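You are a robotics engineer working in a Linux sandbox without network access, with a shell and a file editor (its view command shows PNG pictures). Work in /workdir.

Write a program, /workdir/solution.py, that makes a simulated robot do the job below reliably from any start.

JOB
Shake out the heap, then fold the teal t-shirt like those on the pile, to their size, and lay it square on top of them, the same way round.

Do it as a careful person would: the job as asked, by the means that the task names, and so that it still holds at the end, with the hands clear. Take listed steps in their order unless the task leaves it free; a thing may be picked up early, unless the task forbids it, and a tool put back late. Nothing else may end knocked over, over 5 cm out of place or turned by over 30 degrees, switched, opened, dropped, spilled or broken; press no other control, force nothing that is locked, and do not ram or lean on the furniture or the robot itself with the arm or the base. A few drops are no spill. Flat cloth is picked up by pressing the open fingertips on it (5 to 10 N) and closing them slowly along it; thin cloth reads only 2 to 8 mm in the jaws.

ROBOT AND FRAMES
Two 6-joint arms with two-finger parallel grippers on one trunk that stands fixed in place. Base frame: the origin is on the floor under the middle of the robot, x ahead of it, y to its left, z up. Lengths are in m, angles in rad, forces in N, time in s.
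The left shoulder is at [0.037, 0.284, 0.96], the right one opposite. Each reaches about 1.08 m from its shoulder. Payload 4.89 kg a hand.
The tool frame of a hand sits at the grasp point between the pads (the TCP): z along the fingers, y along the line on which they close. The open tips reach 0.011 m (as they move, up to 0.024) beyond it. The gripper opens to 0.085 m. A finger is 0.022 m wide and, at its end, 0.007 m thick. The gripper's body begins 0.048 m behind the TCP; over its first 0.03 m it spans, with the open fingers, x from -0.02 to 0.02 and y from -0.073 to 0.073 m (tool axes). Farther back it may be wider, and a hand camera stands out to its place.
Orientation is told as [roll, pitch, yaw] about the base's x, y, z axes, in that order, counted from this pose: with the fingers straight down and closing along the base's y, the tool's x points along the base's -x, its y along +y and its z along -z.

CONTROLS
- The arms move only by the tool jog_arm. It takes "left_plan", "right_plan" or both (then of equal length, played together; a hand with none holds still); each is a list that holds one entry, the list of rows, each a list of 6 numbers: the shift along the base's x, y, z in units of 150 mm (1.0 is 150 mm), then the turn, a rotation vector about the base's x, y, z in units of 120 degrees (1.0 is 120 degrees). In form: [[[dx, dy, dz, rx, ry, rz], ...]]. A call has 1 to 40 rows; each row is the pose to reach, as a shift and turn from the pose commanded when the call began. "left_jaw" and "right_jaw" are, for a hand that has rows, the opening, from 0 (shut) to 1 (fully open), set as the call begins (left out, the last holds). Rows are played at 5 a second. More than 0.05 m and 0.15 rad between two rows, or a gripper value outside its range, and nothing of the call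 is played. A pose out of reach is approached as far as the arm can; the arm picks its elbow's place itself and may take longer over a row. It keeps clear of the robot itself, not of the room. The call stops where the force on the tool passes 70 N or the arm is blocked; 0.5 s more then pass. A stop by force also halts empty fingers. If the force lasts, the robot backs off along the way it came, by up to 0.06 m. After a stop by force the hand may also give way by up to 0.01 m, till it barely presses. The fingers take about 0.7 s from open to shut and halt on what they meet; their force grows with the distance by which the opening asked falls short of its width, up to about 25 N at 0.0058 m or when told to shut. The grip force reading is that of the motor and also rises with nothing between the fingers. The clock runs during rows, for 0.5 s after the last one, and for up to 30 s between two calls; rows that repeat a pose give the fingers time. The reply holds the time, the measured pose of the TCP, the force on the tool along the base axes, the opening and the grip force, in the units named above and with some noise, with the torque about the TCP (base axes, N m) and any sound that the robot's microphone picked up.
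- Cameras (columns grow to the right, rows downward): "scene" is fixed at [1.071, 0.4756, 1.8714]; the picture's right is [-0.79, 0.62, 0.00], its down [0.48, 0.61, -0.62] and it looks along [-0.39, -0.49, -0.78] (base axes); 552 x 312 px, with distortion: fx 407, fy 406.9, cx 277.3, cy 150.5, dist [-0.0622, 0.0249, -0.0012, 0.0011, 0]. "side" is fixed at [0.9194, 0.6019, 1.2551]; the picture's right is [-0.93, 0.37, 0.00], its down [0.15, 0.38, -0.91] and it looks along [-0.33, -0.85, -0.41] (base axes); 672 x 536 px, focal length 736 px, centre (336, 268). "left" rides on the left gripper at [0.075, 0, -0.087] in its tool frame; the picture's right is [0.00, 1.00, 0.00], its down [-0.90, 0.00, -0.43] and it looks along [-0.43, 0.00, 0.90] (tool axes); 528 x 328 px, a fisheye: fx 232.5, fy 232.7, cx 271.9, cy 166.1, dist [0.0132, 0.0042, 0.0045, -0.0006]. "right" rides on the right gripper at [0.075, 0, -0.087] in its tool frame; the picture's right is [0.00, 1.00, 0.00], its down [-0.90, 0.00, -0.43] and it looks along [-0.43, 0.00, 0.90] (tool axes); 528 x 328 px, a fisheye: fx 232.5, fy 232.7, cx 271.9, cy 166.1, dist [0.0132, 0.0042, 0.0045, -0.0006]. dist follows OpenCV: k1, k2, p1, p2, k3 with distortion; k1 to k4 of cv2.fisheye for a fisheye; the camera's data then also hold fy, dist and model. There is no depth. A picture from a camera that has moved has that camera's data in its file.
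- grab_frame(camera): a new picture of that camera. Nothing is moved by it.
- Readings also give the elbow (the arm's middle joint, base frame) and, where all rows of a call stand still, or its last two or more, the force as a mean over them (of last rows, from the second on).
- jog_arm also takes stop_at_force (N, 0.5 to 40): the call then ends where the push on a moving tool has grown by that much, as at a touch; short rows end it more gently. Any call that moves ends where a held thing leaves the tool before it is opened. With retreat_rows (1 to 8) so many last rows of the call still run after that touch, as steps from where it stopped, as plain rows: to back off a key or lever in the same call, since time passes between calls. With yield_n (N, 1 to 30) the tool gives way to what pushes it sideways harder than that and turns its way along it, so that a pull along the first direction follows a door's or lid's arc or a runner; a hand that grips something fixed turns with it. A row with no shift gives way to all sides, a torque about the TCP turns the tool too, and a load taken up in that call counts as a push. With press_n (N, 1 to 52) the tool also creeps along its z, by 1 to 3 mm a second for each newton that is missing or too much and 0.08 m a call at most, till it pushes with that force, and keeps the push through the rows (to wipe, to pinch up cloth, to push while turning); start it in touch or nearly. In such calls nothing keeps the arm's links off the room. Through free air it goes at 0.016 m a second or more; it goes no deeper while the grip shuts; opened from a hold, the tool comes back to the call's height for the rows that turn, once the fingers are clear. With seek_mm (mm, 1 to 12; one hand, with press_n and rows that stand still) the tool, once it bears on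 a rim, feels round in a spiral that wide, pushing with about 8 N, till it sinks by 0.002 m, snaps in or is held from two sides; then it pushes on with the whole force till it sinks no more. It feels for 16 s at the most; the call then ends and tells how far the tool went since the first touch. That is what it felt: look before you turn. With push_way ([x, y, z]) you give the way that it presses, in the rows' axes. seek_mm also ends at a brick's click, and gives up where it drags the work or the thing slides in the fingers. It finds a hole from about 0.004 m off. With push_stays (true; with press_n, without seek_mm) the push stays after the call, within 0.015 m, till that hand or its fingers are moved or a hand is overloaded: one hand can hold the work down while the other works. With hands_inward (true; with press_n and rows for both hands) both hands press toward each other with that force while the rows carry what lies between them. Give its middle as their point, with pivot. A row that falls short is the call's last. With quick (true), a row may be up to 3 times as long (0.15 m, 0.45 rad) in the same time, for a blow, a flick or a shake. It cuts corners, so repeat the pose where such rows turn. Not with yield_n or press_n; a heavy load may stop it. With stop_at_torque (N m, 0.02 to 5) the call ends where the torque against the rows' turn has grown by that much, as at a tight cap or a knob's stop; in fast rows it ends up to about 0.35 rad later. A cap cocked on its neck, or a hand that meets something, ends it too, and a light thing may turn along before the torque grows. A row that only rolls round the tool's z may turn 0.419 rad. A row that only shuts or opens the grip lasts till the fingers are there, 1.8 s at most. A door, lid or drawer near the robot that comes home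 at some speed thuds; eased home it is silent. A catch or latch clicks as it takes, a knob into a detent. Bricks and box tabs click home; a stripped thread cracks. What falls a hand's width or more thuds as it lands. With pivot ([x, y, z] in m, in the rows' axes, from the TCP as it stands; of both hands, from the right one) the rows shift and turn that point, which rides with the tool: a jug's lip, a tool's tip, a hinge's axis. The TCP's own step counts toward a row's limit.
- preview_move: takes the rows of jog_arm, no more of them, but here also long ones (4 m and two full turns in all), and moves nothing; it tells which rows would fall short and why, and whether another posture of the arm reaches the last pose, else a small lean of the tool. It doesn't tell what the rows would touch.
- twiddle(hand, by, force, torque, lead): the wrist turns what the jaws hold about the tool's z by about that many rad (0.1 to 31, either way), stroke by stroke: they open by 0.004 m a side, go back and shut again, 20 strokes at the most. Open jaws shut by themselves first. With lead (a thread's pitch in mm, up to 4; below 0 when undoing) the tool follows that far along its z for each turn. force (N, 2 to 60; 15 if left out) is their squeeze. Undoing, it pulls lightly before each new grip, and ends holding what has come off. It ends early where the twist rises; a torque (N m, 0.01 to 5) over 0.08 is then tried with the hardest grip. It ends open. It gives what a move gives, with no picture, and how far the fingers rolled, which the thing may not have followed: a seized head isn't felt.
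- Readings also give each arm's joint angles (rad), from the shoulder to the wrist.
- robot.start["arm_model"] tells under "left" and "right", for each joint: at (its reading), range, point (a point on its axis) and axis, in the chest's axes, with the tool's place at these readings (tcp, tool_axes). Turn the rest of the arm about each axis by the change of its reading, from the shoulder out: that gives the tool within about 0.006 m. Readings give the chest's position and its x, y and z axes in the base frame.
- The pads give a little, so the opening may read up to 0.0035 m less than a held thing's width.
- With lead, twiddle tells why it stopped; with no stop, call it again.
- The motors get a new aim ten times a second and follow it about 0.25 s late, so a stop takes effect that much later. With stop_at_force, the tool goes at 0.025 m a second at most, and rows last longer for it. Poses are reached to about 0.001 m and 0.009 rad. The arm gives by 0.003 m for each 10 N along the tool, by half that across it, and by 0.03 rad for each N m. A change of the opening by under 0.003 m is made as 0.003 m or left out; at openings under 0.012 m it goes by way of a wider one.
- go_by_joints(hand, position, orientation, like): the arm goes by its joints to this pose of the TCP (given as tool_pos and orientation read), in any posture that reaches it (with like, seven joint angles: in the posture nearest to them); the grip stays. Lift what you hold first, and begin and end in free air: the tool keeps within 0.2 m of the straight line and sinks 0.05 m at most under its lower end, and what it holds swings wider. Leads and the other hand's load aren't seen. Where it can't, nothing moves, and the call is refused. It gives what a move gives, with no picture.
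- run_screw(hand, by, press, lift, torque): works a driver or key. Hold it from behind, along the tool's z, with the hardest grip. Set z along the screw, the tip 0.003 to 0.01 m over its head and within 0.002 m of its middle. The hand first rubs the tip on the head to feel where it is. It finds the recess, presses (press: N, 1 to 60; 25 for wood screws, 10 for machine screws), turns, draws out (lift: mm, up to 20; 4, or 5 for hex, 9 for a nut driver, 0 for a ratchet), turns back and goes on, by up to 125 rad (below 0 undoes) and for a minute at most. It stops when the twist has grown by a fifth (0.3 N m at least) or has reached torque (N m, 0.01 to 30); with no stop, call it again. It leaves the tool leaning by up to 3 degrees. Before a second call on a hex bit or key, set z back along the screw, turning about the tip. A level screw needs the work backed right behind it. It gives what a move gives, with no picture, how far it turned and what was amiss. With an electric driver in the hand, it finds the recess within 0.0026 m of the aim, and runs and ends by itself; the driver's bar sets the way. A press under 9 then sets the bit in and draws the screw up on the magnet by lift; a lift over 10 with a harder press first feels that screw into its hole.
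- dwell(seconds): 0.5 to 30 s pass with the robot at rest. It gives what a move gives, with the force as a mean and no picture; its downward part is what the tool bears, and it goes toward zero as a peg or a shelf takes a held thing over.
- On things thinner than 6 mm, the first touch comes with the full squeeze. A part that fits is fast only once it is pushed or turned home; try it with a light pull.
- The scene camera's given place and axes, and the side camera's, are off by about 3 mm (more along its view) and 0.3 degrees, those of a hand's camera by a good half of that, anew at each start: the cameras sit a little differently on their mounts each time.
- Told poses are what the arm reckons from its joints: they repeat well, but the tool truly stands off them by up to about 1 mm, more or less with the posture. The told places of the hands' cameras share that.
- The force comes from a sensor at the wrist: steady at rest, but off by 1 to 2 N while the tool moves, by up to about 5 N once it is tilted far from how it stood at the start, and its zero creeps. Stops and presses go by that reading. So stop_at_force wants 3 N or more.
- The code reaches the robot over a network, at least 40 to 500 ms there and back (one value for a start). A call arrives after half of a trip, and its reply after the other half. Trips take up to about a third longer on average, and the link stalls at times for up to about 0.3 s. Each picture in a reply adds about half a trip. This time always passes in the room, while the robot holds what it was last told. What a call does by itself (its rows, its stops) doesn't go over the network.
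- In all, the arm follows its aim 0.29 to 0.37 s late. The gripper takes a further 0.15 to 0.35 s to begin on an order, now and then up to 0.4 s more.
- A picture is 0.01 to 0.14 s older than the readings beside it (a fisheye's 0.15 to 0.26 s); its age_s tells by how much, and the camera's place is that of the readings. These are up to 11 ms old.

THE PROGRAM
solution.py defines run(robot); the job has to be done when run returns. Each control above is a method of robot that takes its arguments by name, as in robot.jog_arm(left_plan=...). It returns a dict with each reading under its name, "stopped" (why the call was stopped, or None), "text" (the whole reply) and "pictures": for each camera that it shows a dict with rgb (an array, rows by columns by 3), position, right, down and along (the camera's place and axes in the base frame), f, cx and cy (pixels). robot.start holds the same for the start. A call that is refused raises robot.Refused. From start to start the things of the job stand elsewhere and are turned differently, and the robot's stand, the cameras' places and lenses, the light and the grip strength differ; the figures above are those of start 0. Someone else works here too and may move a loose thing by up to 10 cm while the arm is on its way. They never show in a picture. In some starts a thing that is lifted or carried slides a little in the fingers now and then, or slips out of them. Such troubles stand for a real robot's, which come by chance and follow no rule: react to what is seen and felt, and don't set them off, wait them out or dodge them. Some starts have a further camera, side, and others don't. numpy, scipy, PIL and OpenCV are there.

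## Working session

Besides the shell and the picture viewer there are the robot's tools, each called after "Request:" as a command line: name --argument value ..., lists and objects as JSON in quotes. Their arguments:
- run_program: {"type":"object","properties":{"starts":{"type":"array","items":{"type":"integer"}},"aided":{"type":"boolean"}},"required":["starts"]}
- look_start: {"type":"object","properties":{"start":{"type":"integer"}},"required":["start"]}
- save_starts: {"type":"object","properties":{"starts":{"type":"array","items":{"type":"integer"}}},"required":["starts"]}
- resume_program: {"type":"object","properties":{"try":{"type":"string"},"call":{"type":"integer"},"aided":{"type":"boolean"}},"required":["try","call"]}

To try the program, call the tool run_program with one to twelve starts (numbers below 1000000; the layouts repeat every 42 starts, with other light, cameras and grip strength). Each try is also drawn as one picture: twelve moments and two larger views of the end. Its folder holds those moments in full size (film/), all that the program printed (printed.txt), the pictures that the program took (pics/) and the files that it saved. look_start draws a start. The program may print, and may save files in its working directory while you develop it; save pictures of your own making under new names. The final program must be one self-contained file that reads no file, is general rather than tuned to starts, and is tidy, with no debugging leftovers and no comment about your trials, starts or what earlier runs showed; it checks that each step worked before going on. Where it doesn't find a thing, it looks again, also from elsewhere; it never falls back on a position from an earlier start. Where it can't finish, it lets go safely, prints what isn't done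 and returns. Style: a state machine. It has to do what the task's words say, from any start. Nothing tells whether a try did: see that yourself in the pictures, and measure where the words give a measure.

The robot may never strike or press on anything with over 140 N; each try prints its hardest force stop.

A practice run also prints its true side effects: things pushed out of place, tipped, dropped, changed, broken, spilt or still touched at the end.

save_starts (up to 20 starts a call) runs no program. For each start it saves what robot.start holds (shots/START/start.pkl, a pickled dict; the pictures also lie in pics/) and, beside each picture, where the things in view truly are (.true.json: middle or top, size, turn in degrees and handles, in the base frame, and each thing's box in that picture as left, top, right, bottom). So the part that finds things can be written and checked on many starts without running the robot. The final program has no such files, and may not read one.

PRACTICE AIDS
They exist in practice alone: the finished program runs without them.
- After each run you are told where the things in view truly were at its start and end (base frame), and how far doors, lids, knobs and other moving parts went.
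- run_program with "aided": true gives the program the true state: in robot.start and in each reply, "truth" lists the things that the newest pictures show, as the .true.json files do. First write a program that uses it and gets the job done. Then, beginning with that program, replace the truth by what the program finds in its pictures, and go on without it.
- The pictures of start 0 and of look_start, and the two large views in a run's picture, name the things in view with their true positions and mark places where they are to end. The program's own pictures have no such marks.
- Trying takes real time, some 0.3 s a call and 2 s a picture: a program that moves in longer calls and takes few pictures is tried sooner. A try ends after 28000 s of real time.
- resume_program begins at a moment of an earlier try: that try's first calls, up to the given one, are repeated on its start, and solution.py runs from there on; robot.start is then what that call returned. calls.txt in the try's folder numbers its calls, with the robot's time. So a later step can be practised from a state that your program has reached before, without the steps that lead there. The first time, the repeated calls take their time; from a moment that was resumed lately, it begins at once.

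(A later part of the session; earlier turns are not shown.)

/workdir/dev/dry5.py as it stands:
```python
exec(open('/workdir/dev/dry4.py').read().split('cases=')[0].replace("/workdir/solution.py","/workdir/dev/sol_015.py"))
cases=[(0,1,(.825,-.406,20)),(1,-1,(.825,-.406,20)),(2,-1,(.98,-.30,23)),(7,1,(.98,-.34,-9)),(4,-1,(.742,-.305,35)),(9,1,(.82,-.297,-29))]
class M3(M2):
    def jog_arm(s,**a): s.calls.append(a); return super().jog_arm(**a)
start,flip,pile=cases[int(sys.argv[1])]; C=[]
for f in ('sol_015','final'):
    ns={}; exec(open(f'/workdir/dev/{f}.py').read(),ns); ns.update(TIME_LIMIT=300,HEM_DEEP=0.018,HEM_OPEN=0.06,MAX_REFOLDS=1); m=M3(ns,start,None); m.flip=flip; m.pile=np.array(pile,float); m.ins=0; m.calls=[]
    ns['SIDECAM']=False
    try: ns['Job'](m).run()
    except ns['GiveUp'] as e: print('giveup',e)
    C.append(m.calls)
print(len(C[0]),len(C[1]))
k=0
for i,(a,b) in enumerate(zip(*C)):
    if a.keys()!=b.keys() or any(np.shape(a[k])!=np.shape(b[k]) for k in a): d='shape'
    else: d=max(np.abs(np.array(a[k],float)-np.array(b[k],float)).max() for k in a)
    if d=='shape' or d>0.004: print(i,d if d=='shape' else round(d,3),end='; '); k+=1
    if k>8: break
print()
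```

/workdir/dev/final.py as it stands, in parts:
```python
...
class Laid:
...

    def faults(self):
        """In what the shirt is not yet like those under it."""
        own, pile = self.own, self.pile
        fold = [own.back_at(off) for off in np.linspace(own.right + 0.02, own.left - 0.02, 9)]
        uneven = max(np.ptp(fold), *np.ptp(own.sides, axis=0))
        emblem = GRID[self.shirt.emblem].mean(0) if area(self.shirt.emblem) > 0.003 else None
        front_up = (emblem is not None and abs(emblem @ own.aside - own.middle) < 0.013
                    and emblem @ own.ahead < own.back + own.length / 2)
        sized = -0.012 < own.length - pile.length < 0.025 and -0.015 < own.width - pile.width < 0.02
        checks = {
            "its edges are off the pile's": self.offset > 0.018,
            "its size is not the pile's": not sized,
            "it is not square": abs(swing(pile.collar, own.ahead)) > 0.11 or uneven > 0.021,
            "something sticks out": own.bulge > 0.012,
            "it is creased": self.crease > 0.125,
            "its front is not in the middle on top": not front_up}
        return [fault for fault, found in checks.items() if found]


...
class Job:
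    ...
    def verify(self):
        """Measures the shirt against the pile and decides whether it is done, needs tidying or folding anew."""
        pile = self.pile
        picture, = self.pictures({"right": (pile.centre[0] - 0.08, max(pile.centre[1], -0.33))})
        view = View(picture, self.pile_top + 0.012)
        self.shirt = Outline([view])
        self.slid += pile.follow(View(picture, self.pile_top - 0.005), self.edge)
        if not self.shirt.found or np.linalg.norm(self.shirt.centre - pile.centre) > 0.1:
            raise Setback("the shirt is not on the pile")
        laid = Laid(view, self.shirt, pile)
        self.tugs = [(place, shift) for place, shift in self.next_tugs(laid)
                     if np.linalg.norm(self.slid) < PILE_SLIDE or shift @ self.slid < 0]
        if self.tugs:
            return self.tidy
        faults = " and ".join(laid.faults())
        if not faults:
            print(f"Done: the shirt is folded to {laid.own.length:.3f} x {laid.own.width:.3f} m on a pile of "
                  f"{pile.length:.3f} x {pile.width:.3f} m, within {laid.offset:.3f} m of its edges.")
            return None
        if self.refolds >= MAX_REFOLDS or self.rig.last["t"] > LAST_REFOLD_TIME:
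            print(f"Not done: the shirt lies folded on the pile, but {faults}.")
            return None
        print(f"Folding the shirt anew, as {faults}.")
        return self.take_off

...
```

View /workdir/view/t.png

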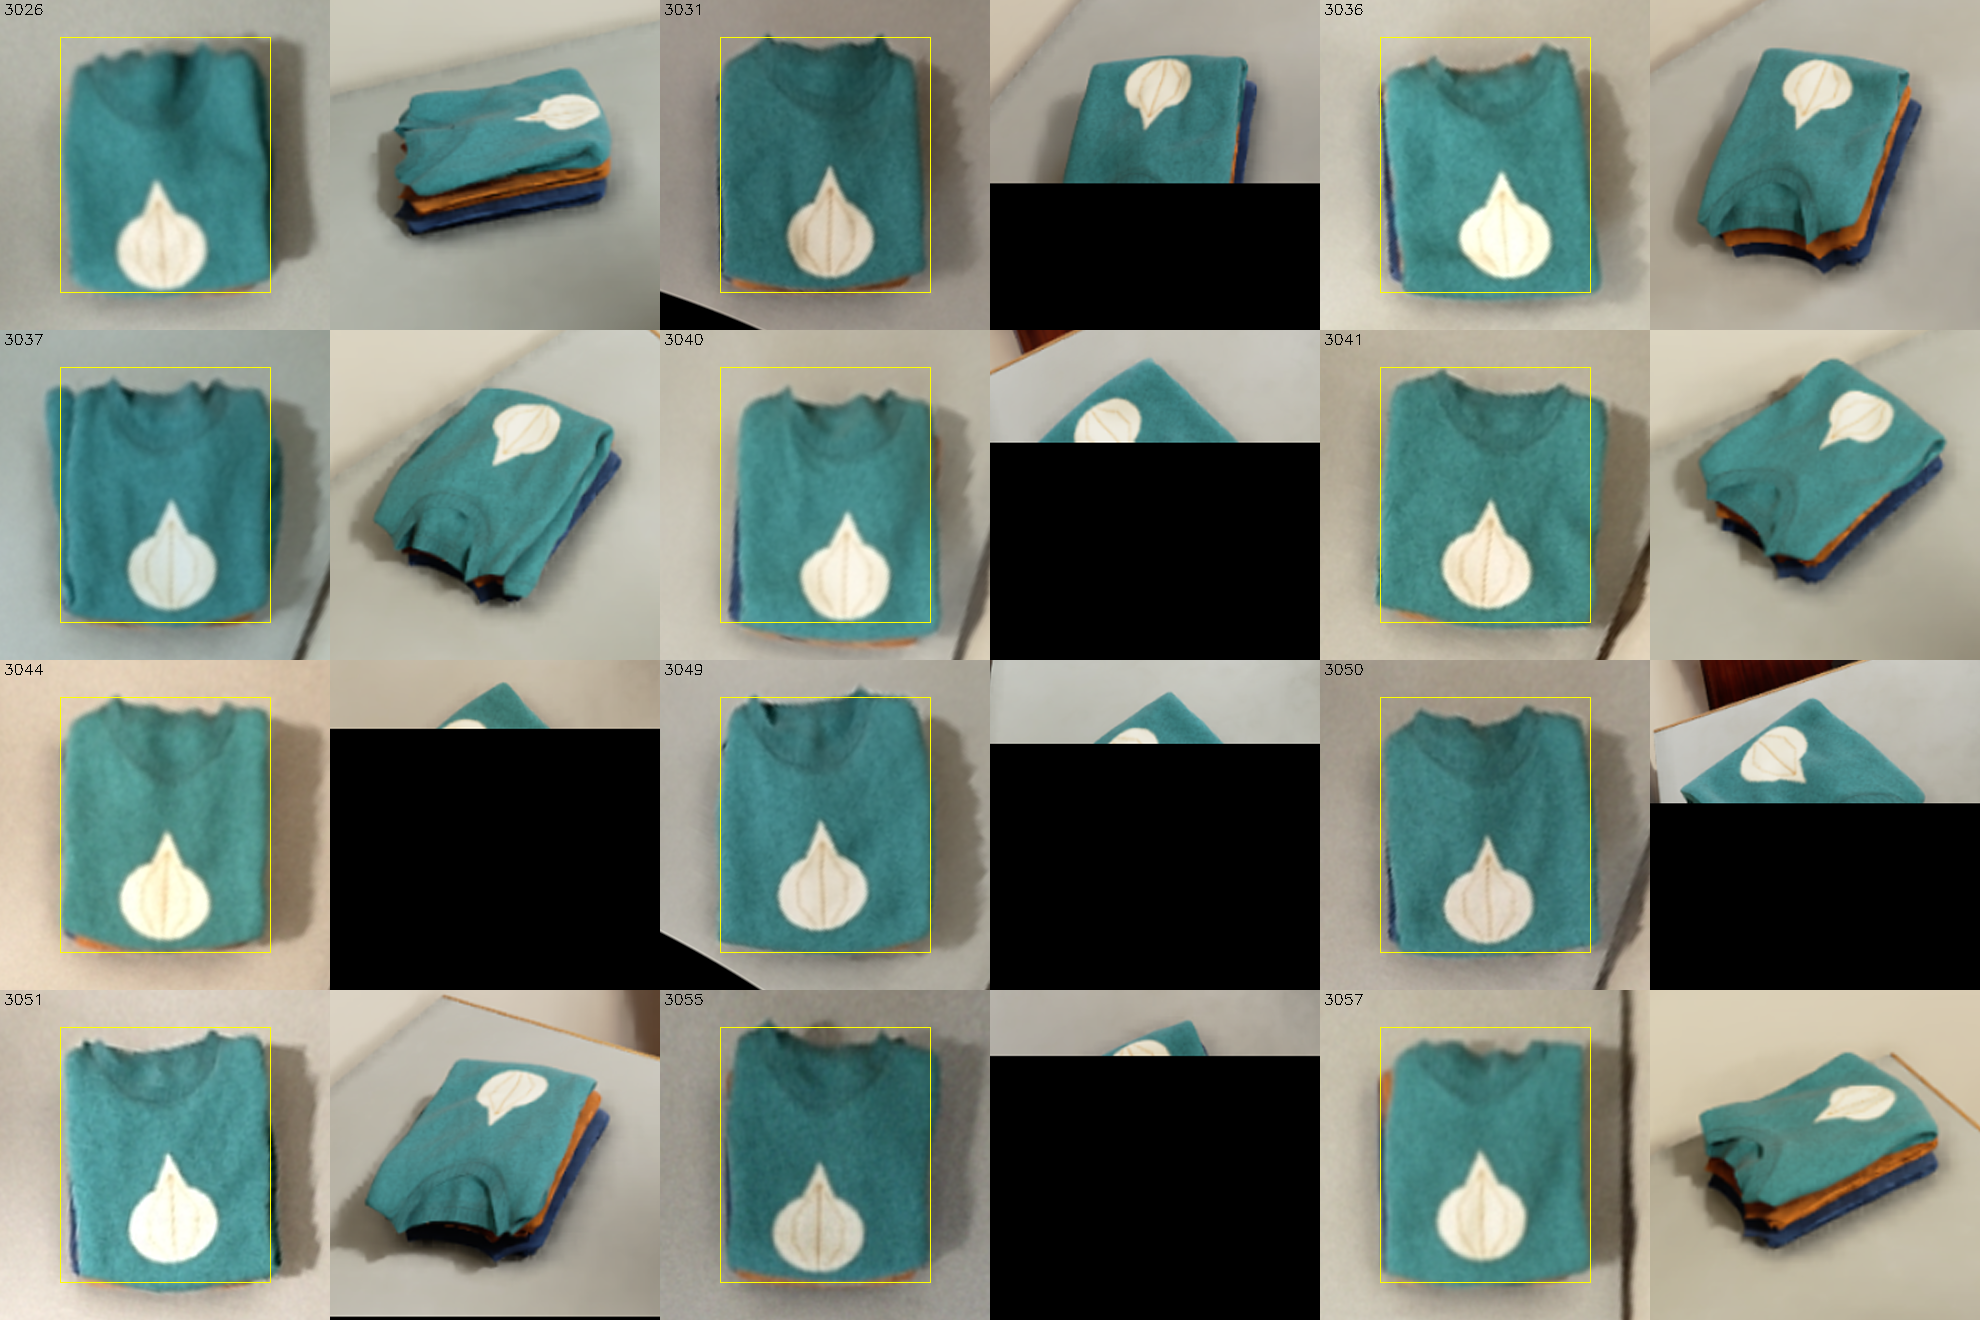

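```bash
cd /workdir && cat dev/fv.py | head -50; python3 dev/fv.py 018_start3037 018_start3040 018_start3036 2>&1 | tail -30
```

```text
exec(open('dev/fin.py').read().split('ims=[]')[0])
def series(d):
    n=int(d.split('start')[1]); c,a=truepile(n); out=[]; prev=None
    for f in sorted(glob.glob(d+'/pics/*_right.png'))[1:]:
        p=P(f)
        if abs(p['position'][1]-max(c[1],-0.33))<0.02 and abs(p['position'][0]-(c[0]-0.187))<0.035:
            v=S.View(p,0.792); sh=S.Outline([v])
            if sh.found and np.linalg.norm(sh.centre-c)<0.06: out.append((f,p,v,sh)); continue
        prev=f
    return c,a,out
if __name__=='__main__':
    rows=[]
    for d in sys.argv[1:]:
        d='runs/'+d; c,a,out=series(d); ims=[]
        for f,p,v,sh in out:
            im=top(p,c,a,0.792,0.0011,260); cv2.putText(im,d[-4:]+'/'+f.split('/')[-1][:3],(3,14),0,0.5,(0,0,0),1); ims.append(im)
        for i in range(0,len(ims),8): rows.append(np.hstack((ims[i:i+8]+[ims[0]*0]*8)[:8]))
    cv2.imwrite('view/t.png',np.vstack(rows)[...,::-1])
```

View /workdir/view/t.png

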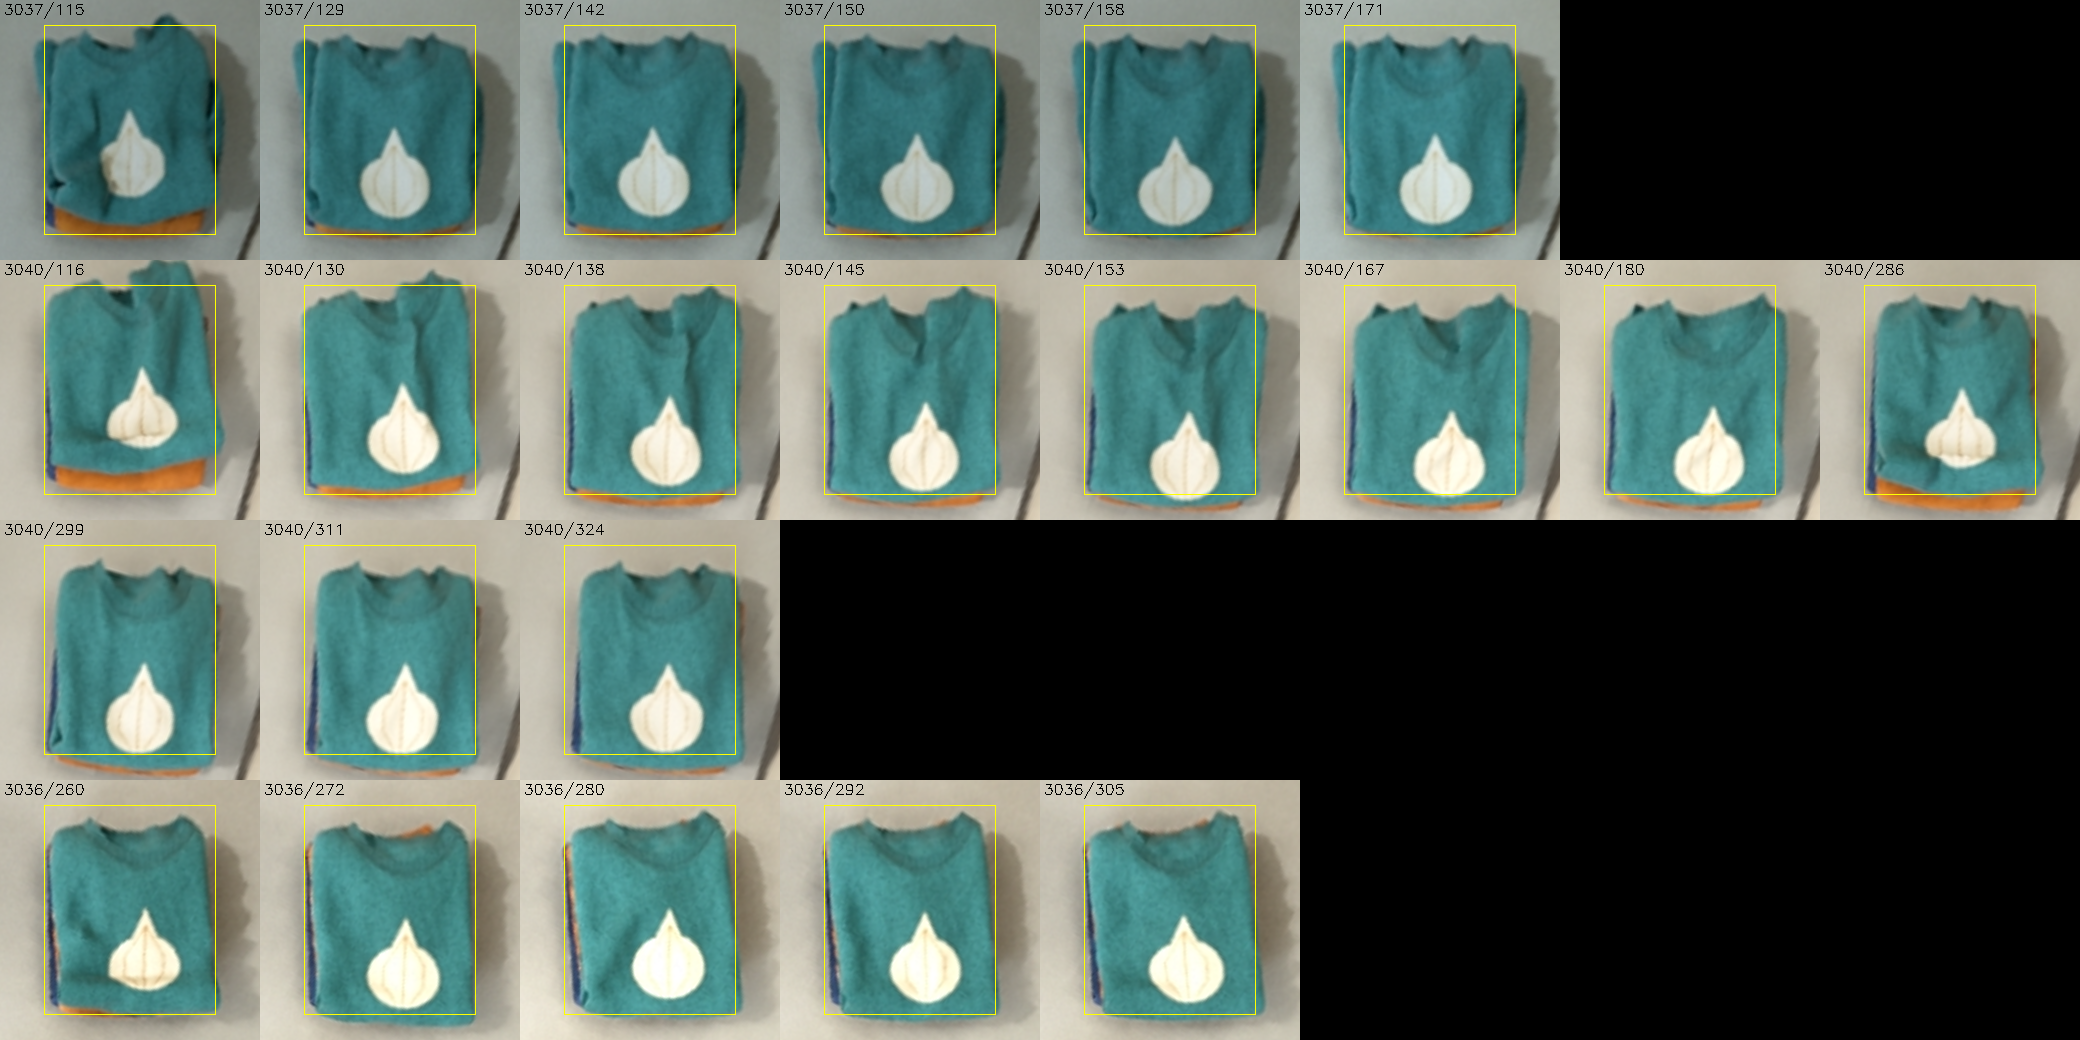

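```bash
cd /workdir && for r in 014 015 016; do echo "== $r"; python3 dev/ws.py $r 2>&1 | tail -12 | sed -E 's/\.+//g'; done
```

```text
== 014
art0 S173b68 S177b7 P182x210 171/18 174/5
art1 S174b4 S174b4 P180x218 P176x219 165/29 171/14 177/8
rt13 S180b4 P180x220 P179x216 165/19 172/9 180/7 178/8 182/7 181/7 184/8 180/11 184/11
rt16 S177b3 P182x218 183/27 184/12 188/9 188/11
rt17 S156b93 S171b7 P176x210 176/12 179/4 180/4
rt20 S219b51 S166b4 P172x212 P168x213 170/27 172/15 171/15 168/16 174/15 170/16 169/16 168/17 169/17
rt25 S178b2 P179x221 P178x219 171/13 178/12 179/12 183/12 181/16 185/7 183/10 184/8 183/14
rt26 S178b10 P189x210 184/8 187/6
rt33 S180b6 P184x222 P182x219 178/17 178/18 182/19 186/24
rt39 S181b5 P196x218 200/56 198/37 205/47 205/46 207/44 206/57
rt40 S170b3 P176x212 168/8 173/8
rt41 S176b3 P189x221 P186x217 183/14 184/12 186/10 188/10 186/8 187/8 188/9 187/8 190/11
== 015
rt44 S168b3 P172x208 P170x206 172/16 171/6 172/6 174/6
rt46 S172b6 P176x204 180/20 179/16 182/14 183/10 185/11
rt49 S169b6 P179x205 174/12 175/8 175/15
rt55 S172b3 P176x215 179/12 182/11 183/9 182/10 183/9 182/22
rt58 S176b3 P180x210 P178x208 167/9 172/14 177/7 176/7 176/19
rt59 S175b3 P178x211 P176x209 P177x209 171/13 177/9 178/9 180/8 184/8
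rt62 S175b3 P184x205 172/7 176/6 176/7 177/10
rt67 S172b2 P174x217 P172x211 166/18 178/7
rt75 S170b3 P178x210 187/25 184/12 188/9 188/8 188/8 190/7
rt81 S175b5 P177x205 164/14 166/7 167/7 168/20 174/8 174/11 176/7
rt82 S176b5 P183x214 181/10 183/8 186/10 184/8
rt83 S167b3 P172x203 159/11 167/8 171/6 173/6 173/7 176/7 176/7 S202b70 S185b59 S192b67 S197b64 S173b48
== 016
1009 S182b6 P190x203 173/10 178/6 179/6 185/4 184/5 184/5
1012 S170b4 P179x208 P181x199 178/10 181/8 181/8 182/9 182/6 183/7
1016 S170b2 P175x201 171/11 171/6 173/16 173/7
1019 S169b3 P170x207 165/16 169/12 174/13 177/7
1022 S166b4 P169x208 169/9 170/12 180/9 182/12
1026 S172b6 P177x204 P177x199 180/8 182/5 182/5
1029 S173b3 P178x207 167/10 174/6
1032 S177b3 P182x213 179/17 179/8
1036 S171b117 S173b2 P176x205 173/8 176/8 177/8
1038 S170b7 P177x203 174/8 176/6 178/10 179/10 180/6 181/8
1043 S168b10 P172x204 171/8 174/8
1046 S175b8 P187x216 175/9 178/6 177/9 179/7 176/9 180/10 S177b2 P179x211 172/16 177/8
```

View /workdir/runs/018_start3037/film.png

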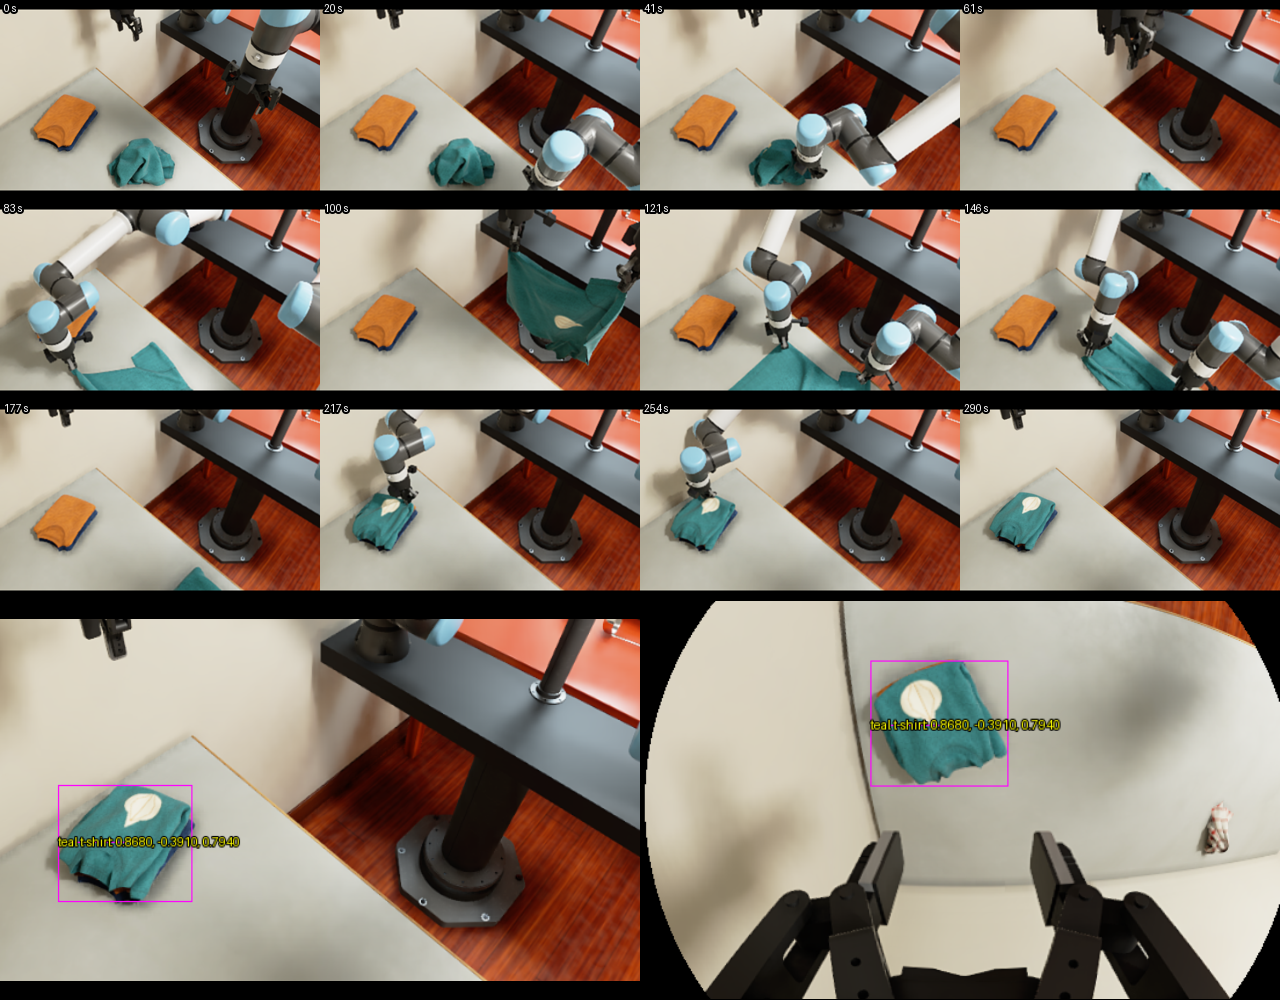

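```bash
cd /workdir && python3 - <<'EOF'
p='dev/final.py'
s=open(p).read()
def rep(a,b):
    global s
    assert s.count(a)==1,(a,s.count(a))
    s=s.replace(a,b)
rep('''    def faults(self):
        """In what the shirt is not yet like those under it."""''','''    def faults(self, packet):
        """In what the shirt, laid down from this packet, is not yet like those under it."""''')
rep('''            "something sticks out": own.bulge > 0.012,
''','''            "something sticks out": own.bulge > 0.012,
            "its layers have slid apart": own.width - packet.width > 0.015,
''')
rep('laid.faults())','laid.faults(self.block))')
open(p,'w').write(s)
EOF
diff dev/final.py dev/final_018.py; grep -ln "faults(" dev/*.py; for i in 0 1 2 3; do python3 dev/dry5.py $i 2>&1 | tail -4 | cut -c1-200; done; python3 -m pyflakes dev/final.py 2>&1 | head -3; cp dev/final.py solution.py; cp dev/final.py dev/final_019.py
```

```text
571,572c571,572
<     def faults(self, packet):
<         """In what the shirt, laid down from this packet, is not yet like those under it."""
---
>     def faults(self):
>         """In what the shirt is not yet like those under it."""
585d584
<             "its layers have slid apart": own.width - packet.width > 0.015,
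1085c1084
<         faults = " and ".join(laid.faults(self.block))
---
>         faults = " and ".join(laid.faults())
dev/eye.py
dev/eye_015.py
dev/final.py
dev/final_016.py
dev/final_017.py
dev/final_018.py
dev/job.py
dev/job_014.py
dev/job_015.py
dev/reg.py
dev/sol_015.py
Folding the shirt anew, as its front is not in the middle on top.
Not done: the shirt lies folded on the pile, but its size is not the pile's and its front is not in the middle on top.
138 217
5 0.025; 6 0.007; 9 0.024; 15 0.124; 37 0.016; 38 0.033; 40 0.016; 44 0.034; 46 0.034; 
call 139 t=312 spare 0.023 wall -0.361 gap 0.029 twist 0.47 [ 0.78 -0.07  0.77] [ 0.63 -0.07  0.77]
Not done: the shirt lies folded on the pile, but its size is not the pile's and its front is not in the middle on top.
138 217
5 0.025; 6 0.007; 9 0.024; 15 0.124; 37 0.016; 38 0.033; 40 0.016; 44 0.042; 46 0.042; 
call 139 t=311 spare 0.029 wall -0.357 gap 0.029 twist 0.46 [ 0.78 -0.06  0.77] [ 0.63 -0.06  0.77]
Not done: the shirt lies folded on the pile, but its size is not the pile's and its front is not in the middle on top.
138 217
5 0.025; 6 0.03; 8 0.012; 9 0.023; 15 0.124; 37 0.012; 38 0.023; 40 0.012; 44 0.01; 
call 139 t=312 spare 0.071 wall -0.370 gap 0.029 twist 0.78 [0.78 0.23 0.77] [0.63 0.23 0.77]
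Not done: the shirt lies folded on the pile, but its front is not in the middle on top.
138 217
5 0.026; 6 0.012; 9 0.019; 15 0.124; 37 0.016; 38 0.032; 40 0.016; 44 0.044; 46 0.044; 
python3.13: No module named pyflakes
```

Request:
run_program --starts '[4033,4036,4045,4046,4062,4066,4067,4068,4069,4071,4072,4073]'

```text
start 4033: the program ran to its end; ended at 305 s after 125 calls; force stops 0; side effects: none; picture: runs/019_start4033/film.png
truly, at the start (base frame, m): teal t-shirt middle [0.778, -0.043, 0.77], its own corners (two of the hem, then the upper outer ends) [[0.849, -0.035, 0.742], [0.794, -0.041, 0.741], [0.742, 0.059, 0.741], [0.838, -0.118, 0.741]], the middle of its top edge [0.691, -0.016, 0.744], 20% lying open; folded orange t-shirt middle [0.819, -0.297, 0.771], turned -119.0 degrees; folded blue t-shirt middle [0.828, -0.293, 0.75], turned -121.0 degrees
truly, at the end (base frame, m): teal t-shirt middle [0.809, -0.295, 0.797], its own corners (two of the hem, then the upper outer ends) [[0.947, -0.289, 0.786], [0.868, -0.396, 0.795], [0.858, -0.271, 0.808], [0.803, -0.353, 0.795]], the middle of its top edge [0.9, -0.34, 0.785], 26% lying open
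Done: the shirt is folded to 0.224 x 0.180 m on a pile of 0.221 x 0.188 m, within 0.006 m of its edges.

start 4036: the program ran to its end; ended at 1259 s after 579 calls; force stops 0; side effects: none; picture: runs/019_start4036/film.png
truly, at the start (base frame, m): teal t-shirt middle [0.796, -0.017, 0.77], its own corners (two of the hem, then the upper outer ends) [[0.725, -0.025, 0.742], [0.78, -0.018, 0.741], [0.832, -0.119, 0.741], [0.736, 0.058, 0.741]], the middle of its top edge [0.883, -0.044, 0.744], 20% lying open; folded orange t-shirt middle [0.861, -0.288, 0.771], turned -55.0 degrees; folded blue t-shirt middle [0.865, -0.282, 0.75], turned -58.0 degrees
truly, at the end (base frame, m): teal t-shirt middle [0.851, -0.289, 0.795], its own corners (two of the hem, then the upper outer ends) [[0.904, -0.194, 0.788], [0.964, -0.271, 0.789], [0.857, -0.259, 0.786], [0.897, -0.316, 0.795]], the middle of its top edge [0.936, -0.22, 0.783], 27% lying open
Folding the shirt anew, as it is creased.
Folding the shirt anew, as its edges are off the pile's and its size is not the pile's and its layers have slid apart.
Done: the shirt is folded to 0.222 x 0.185 m on a pile of 0.223 x 0.187 m, within 0.005 m of its edges.

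start 4045: the program ran to its end; ended at 320 s after 151 calls; force stops 0; side effects: none; picture: runs/019_start4045/film.png
truly, at the start (base frame, m): teal t-shirt middle [0.778, -0.043, 0.77], its own corners (two of the hem, then the upper outer ends) [[0.849, -0.035, 0.742], [0.794, -0.041, 0.741], [0.742, 0.059, 0.741], [0.838, -0.118, 0.741]], the middle of its top edge [0.691, -0.016, 0.744], 20% lying open
truly, at the end (base frame, m): teal t-shirt middle [0.862, -0.391, 0.794], its own corners (two of the hem, then the upper outer ends) [[0.94, -0.307, 0.79], [0.977, -0.415, 0.784], [0.852, -0.381, 0.789], [0.913, -0.417, 0.794]], the middle of its top edge [0.967, -0.355, 0.783], 27% lying open
Done: the shirt is folded to 0.219 x 0.186 m on a pile of 0.222 x 0.188 m, within 0.005 m of its edges.

start 4046: the program ran to its end; ended at 312 s after 141 calls; force stops 0; side effects: none; picture: runs/019_start4046/film.png
truly, at the start (base frame, m): teal t-shirt middle [0.796, -0.017, 0.77], its own corners (two of the hem, then the upper outer ends) [[0.725, -0.025, 0.742], [0.78, -0.019, 0.741], [0.832, -0.119, 0.741], [0.736, 0.058, 0.741]], the middle of its top edge [0.883, -0.044, 0.744], 20% lying open
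truly, at the end (base frame, m): teal t-shirt middle [0.93, -0.294, 0.795], its own corners (two of the hem, then the upper outer ends) [[1.024, -0.221, 0.792], [1.039, -0.291, 0.792], [0.938, -0.231, 0.795], [0.97, -0.332, 0.795]], the middle of its top edge [1.029, -0.261, 0.789], 27% lying open
Done: the shirt is folded to 0.225 x 0.182 m on a pile of 0.220 x 0.187 m, within 0.007 m of its edges.

start 4062: the program ran to its end; ended at 380 s after 183 calls; force stops 0; side effects: none; picture: runs/019_start4062/film.png
truly, at the start (base frame, m): teal t-shirt middle [0.796, -0.017, 0.77], its own corners (two of the hem, then the upper outer ends) [[0.725, -0.025, 0.742], [0.78, -0.018, 0.741], [0.832, -0.119, 0.741], [0.736, 0.058, 0.741]], the middle of its top edge [0.883, -0.044, 0.744], 20% lying open
truly, at the end (base frame, m): teal t-shirt middle [0.968, -0.365, 0.796], its own corners (two of the hem, then the upper outer ends) [[1.054, -0.277, 0.79], [1.083, -0.38, 0.791], [0.976, -0.319, 0.796], [1.005, -0.409, 0.798]], the middle of its top edge [1.07, -0.335, 0.785], 26% lying open
Setback in string_out: the shirt left the fingers.
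Done: the shirt is folded to 0.223 x 0.180 m on a pile of 0.222 x 0.187 m, within 0.004 m of its edges.

start 4066: the program ran to its end; ended at 334 s after 156 calls; force stops 0; side effects: none; picture: runs/019_start4066/film.png
truly, at the start (base frame, m): teal t-shirt middle [0.796, -0.017, 0.77], its own corners (two of the hem, then the upper outer ends) [[0.725, -0.025, 0.742], [0.78, -0.018, 0.741], [0.832, -0.119, 0.741], [0.736, 0.058, 0.741]], the middle of its top edge [0.883, -0.044, 0.744], 20% lying open
truly, at the end (base frame, m): teal t-shirt middle [0.894, -0.412, 0.795], its own corners (two of the hem, then the upper outer ends) [[1.023, -0.374, 0.783], [0.992, -0.447, 0.793], [0.916, -0.358, 0.794], [0.917, -0.459, 0.795]], the middle of its top edge [1.001, -0.43, 0.784], 26% lying open
Done: the shirt is folded to 0.225 x 0.177 m on a pile of 0.222 x 0.185 m, within 0.005 m of its edges.

start 4067: the program ran to its end; ended at 419 s after 169 calls; force stops 0; side effects: none; picture: runs/019_start4067/film.png
truly, at the start (base frame, m): teal t-shirt middle [0.796, -0.017, 0.77], its own corners (two of the hem, then the upper outer ends) [[0.725, -0.025, 0.742], [0.78, -0.019, 0.741], [0.832, -0.119, 0.741], [0.736, 0.058, 0.741]], the middle of its top edge [0.883, -0.044, 0.744], 20% lying open; folded orange t-shirt middle [0.907, -0.306, 0.771], turned -59.0 degrees; folded blue t-shirt middle [0.912, -0.301, 0.75], turned -62.0 degrees
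truly, at the end (base frame, m): teal t-shirt middle [0.886, -0.321, 0.795], its own corners (two of the hem, then the upper outer ends) [[0.954, -0.208, 0.773], [1.0, -0.345, 0.79], [0.902, -0.268, 0.803], [0.924, -0.342, 0.792]], the middle of its top edge [0.986, -0.281, 0.783], 28% lying open
Done: the shirt is folded to 0.220 x 0.193 m on a pile of 0.223 x 0.188 m, within 0.013 m of its edges.

start 4068: the program ran to its end; ended at 388 s after 156 calls; force stops 0; side effects: none; picture: runs/019_start4068/film.png
truly, at the start (base frame, m): teal t-shirt middle [0.778, -0.043, 0.77], its own corners (two of the hem, then the upper outer ends) [[0.849, -0.035, 0.742], [0.794, -0.041, 0.741], [0.742, 0.059, 0.741], [0.838, -0.118, 0.741]], the middle of its top edge [0.691, -0.016, 0.744], 20% lying open; folded orange t-shirt middle [0.804, -0.288, 0.771], turned -107.0 degrees; folded blue t-shirt middle [0.813, -0.286, 0.75], turned -110.0 degrees
truly, at the end (base frame, m): teal t-shirt middle [0.785, -0.295, 0.796], its own corners (two of the hem, then the upper outer ends) [[0.903, -0.283, 0.785], [0.849, -0.358, 0.789], [0.815, -0.281, 0.796], [0.794, -0.343, 0.793]], the middle of its top edge [0.887, -0.335, 0.783], 26% lying open
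Done: the shirt is folded to 0.222 x 0.182 m on a pile of 0.220 x 0.188 m, within 0.005 m of its edges.

start 4069: the program ran to its end; ended at 266 s after 127 calls; force stops 0; side effects: none; picture: runs/019_start4069/film.png
truly, at the start (base frame, m): teal t-shirt middle [0.778, -0.042, 0.77], its own corners (two of the hem, then the upper outer ends) [[0.849, -0.034, 0.742], [0.794, -0.041, 0.741], [0.742, 0.059, 0.741], [0.838, -0.118, 0.741]], the middle of its top edge [0.691, -0.016, 0.744], 20% lying open
truly, at the end (base frame, m): teal t-shirt middle [0.914, -0.281, 0.795], its own corners (two of the hem, then the upper outer ends) [[1.031, -0.315, 0.799], [1.0, -0.379, 0.798], [0.959, -0.251, 0.8], [0.911, -0.326, 0.791]], the middle of its top edge [1.0, -0.336, 0.801], 27% lying open
Done: the shirt is folded to 0.228 x 0.186 m on a pile of 0.223 x 0.189 m, within 0.005 m of its edges.

start 4071: the program ran to its end; ended at 593 s after 254 calls; force stops 0; side effects: none; picture: runs/019_start4071/film.png
truly, at the start (base frame, m): teal t-shirt middle [0.778, -0.042, 0.77], its own corners (two of the hem, then the upper outer ends) [[0.849, -0.034, 0.742], [0.794, -0.041, 0.741], [0.742, 0.059, 0.741], [0.838, -0.118, 0.741]], the middle of its top edge [0.691, -0.016, 0.744], 20% lying open; folded orange t-shirt middle [0.771, -0.414, 0.771], turned -84.0 degrees; folded blue t-shirt middle [0.783, -0.406, 0.75], turned -87.0 degrees
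truly, at the end (base frame, m): teal t-shirt middle [0.753, -0.417, 0.795], its own corners (two of the hem, then the upper outer ends) [[0.862, -0.35, 0.789], [0.853, -0.436, 0.786], [0.76, -0.349, 0.795], [0.786, -0.46, 0.797]], the middle of its top edge [0.864, -0.414, 0.784], 26% lying open
Setback in spread: a pinch closed on nothing.
Done: the shirt is folded to 0.221 x 0.184 m on a pile of 0.220 x 0.185 m, within 0.009 m of its edges.

start 4072: the program ran to its end; ended at 273 s after 125 calls; force stops 0; side effects: none; picture: runs/019_start4072/film.png
truly, at the start (base frame, m): teal t-shirt middle [0.796, -0.017, 0.77], its own corners (two of the hem, then the upper outer ends) [[0.725, -0.025, 0.742], [0.78, -0.018, 0.741], [0.832, -0.119, 0.741], [0.736, 0.058, 0.741]], the middle of its top edge [0.883, -0.044, 0.744], 20% lying open
truly, at the end (base frame, m): teal t-shirt middle [0.876, -0.292, 0.796], its own corners (two of the hem, then the upper outer ends) [[0.946, -0.225, 0.795], [0.986, -0.287, 0.794], [0.883, -0.236, 0.802], [0.924, -0.334, 0.795]], the middle of its top edge [0.99, -0.28, 0.793], 27% lying open
Done: the shirt is folded to 0.221 x 0.179 m on a pile of 0.221 x 0.185 m, within 0.005 m of its edges.

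start 4073: the program ran to its end; ended at 303 s after 139 calls; force stops 0; side effects: none; picture: runs/019_start4073/film.png
truly, at the start (base frame, m): teal t-shirt middle [0.778, -0.042, 0.77], its own corners (two of the hem, then the upper outer ends) [[0.849, -0.034, 0.742], [0.794, -0.041, 0.741], [0.742, 0.059, 0.741], [0.838, -0.118, 0.741]], the middle of its top edge [0.691, -0.016, 0.744], 20% lying open
truly, at the end (base frame, m): teal t-shirt middle [0.872, -0.321, 0.795], its own corners (two of the hem, then the upper outer ends) [[0.97, -0.264, 0.798], [0.984, -0.341, 0.791], [0.892, -0.273, 0.801], [0.912, -0.331, 0.793]], the middle of its top edge [0.98, -0.326, 0.796], 26% lying open
Done: the shirt is folded to 0.222 x 0.187 m on a pile of 0.221 x 0.187 m, within 0.008 m of its edges.
```

```bash
cd /workdir && python3 dev/ws.py 019 2>&1 | tail -12; python3 dev/fin.py 019 2>&1 | tail -16; cp view/t.png view/end019.png
```

```text
4033 ......S178b2 P185x209 177/15 180/5 179/5
4036 ..............S175b5 P182x206 177/18 180/9 181/8 181/16 181/10 182/13 .....S182b3 P184x214 195/32 195/16 200/13 202/12 206/12 210/9 213/10 215/10 .......S178b3 P183x207 178/12 178/10 183/10 183/9 185/9
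4045 ......S176b2 P181x205 179/12 180/15 180/12 183/8 185/12
4046 ..S196b80 .....S178b6 P186x201 181/6 182/6
4062 .....S201b71 ..S177b6 P184x210 176/12 176/9 178/10 181/6 180/7
4066 ......S174b5 P182x204 168/14 172/5 176/6 171/6 173/6 171/6 177/6
4067 .......S184b3 P186x212 177/29 183/22 185/13 185/22 187/12
4068 ........S177b3 P180x210 181/10 182/5 182/6 181/6
4069 ......S181b2 P187x208 177/13 183/7 186/6
4071 ..S107b50 ...S168b76 .....S176b3 P178x213 176/9 181/5 181/6 183/7
4072 ......S173b3 P177x204 171/14 175/8 178/8
4073 .......S178b6 P188x208 P189x203 185/11 186/7
4033 edges back,right,front,left mm [ 4 -1 -8 -6] size diff -5 -10 yaw 0.6 bulge 2
4036 edges back,right,front,left mm [ 1 -1 -6  2] size diff -7 -4 yaw 1.7 bulge 4
4045 edges back,right,front,left mm [ 1 -4 -7  6] size diff -10 -4 yaw 2.3 bulge 1
4046 edges back,right,front,left mm [  7   0 -12  -4] size diff -4 -7 yaw 2.0 bulge 1
4062 edges back,right,front,left mm [-3  1 -3 -3] size diff -6 -9 yaw -3.4 bulge 2
4066 edges back,right,front,left mm [ 4 -1 -7 -6] size diff -5 -12 yaw 2.3 bulge 1
4067 edges back,right,front,left mm [ 16  11 -22   6] size diff -10 3 yaw -6.3 bulge 1
4068 edges back,right,front,left mm [  7  12 -11 -15] size diff -7 -8 yaw -2.9 bulge 2
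4069 edges back,right,front,left mm [ 5 -2 -3  2] size diff -2 -3 yaw 2.0 bulge 1
4071 edges back,right,front,left mm [  8  -2 -17  -2] size diff -10 -6 yaw -0.3 bulge 1
4072 edges back,right,front,left mm [ 10 -26 -18  21] size diff -8 -11 yaw 0.5 bulge 4
4073 edges back,right,front,left mm [  8   5 -12  -5] size diff -7 -3 yaw 1.7 bulge 1
```

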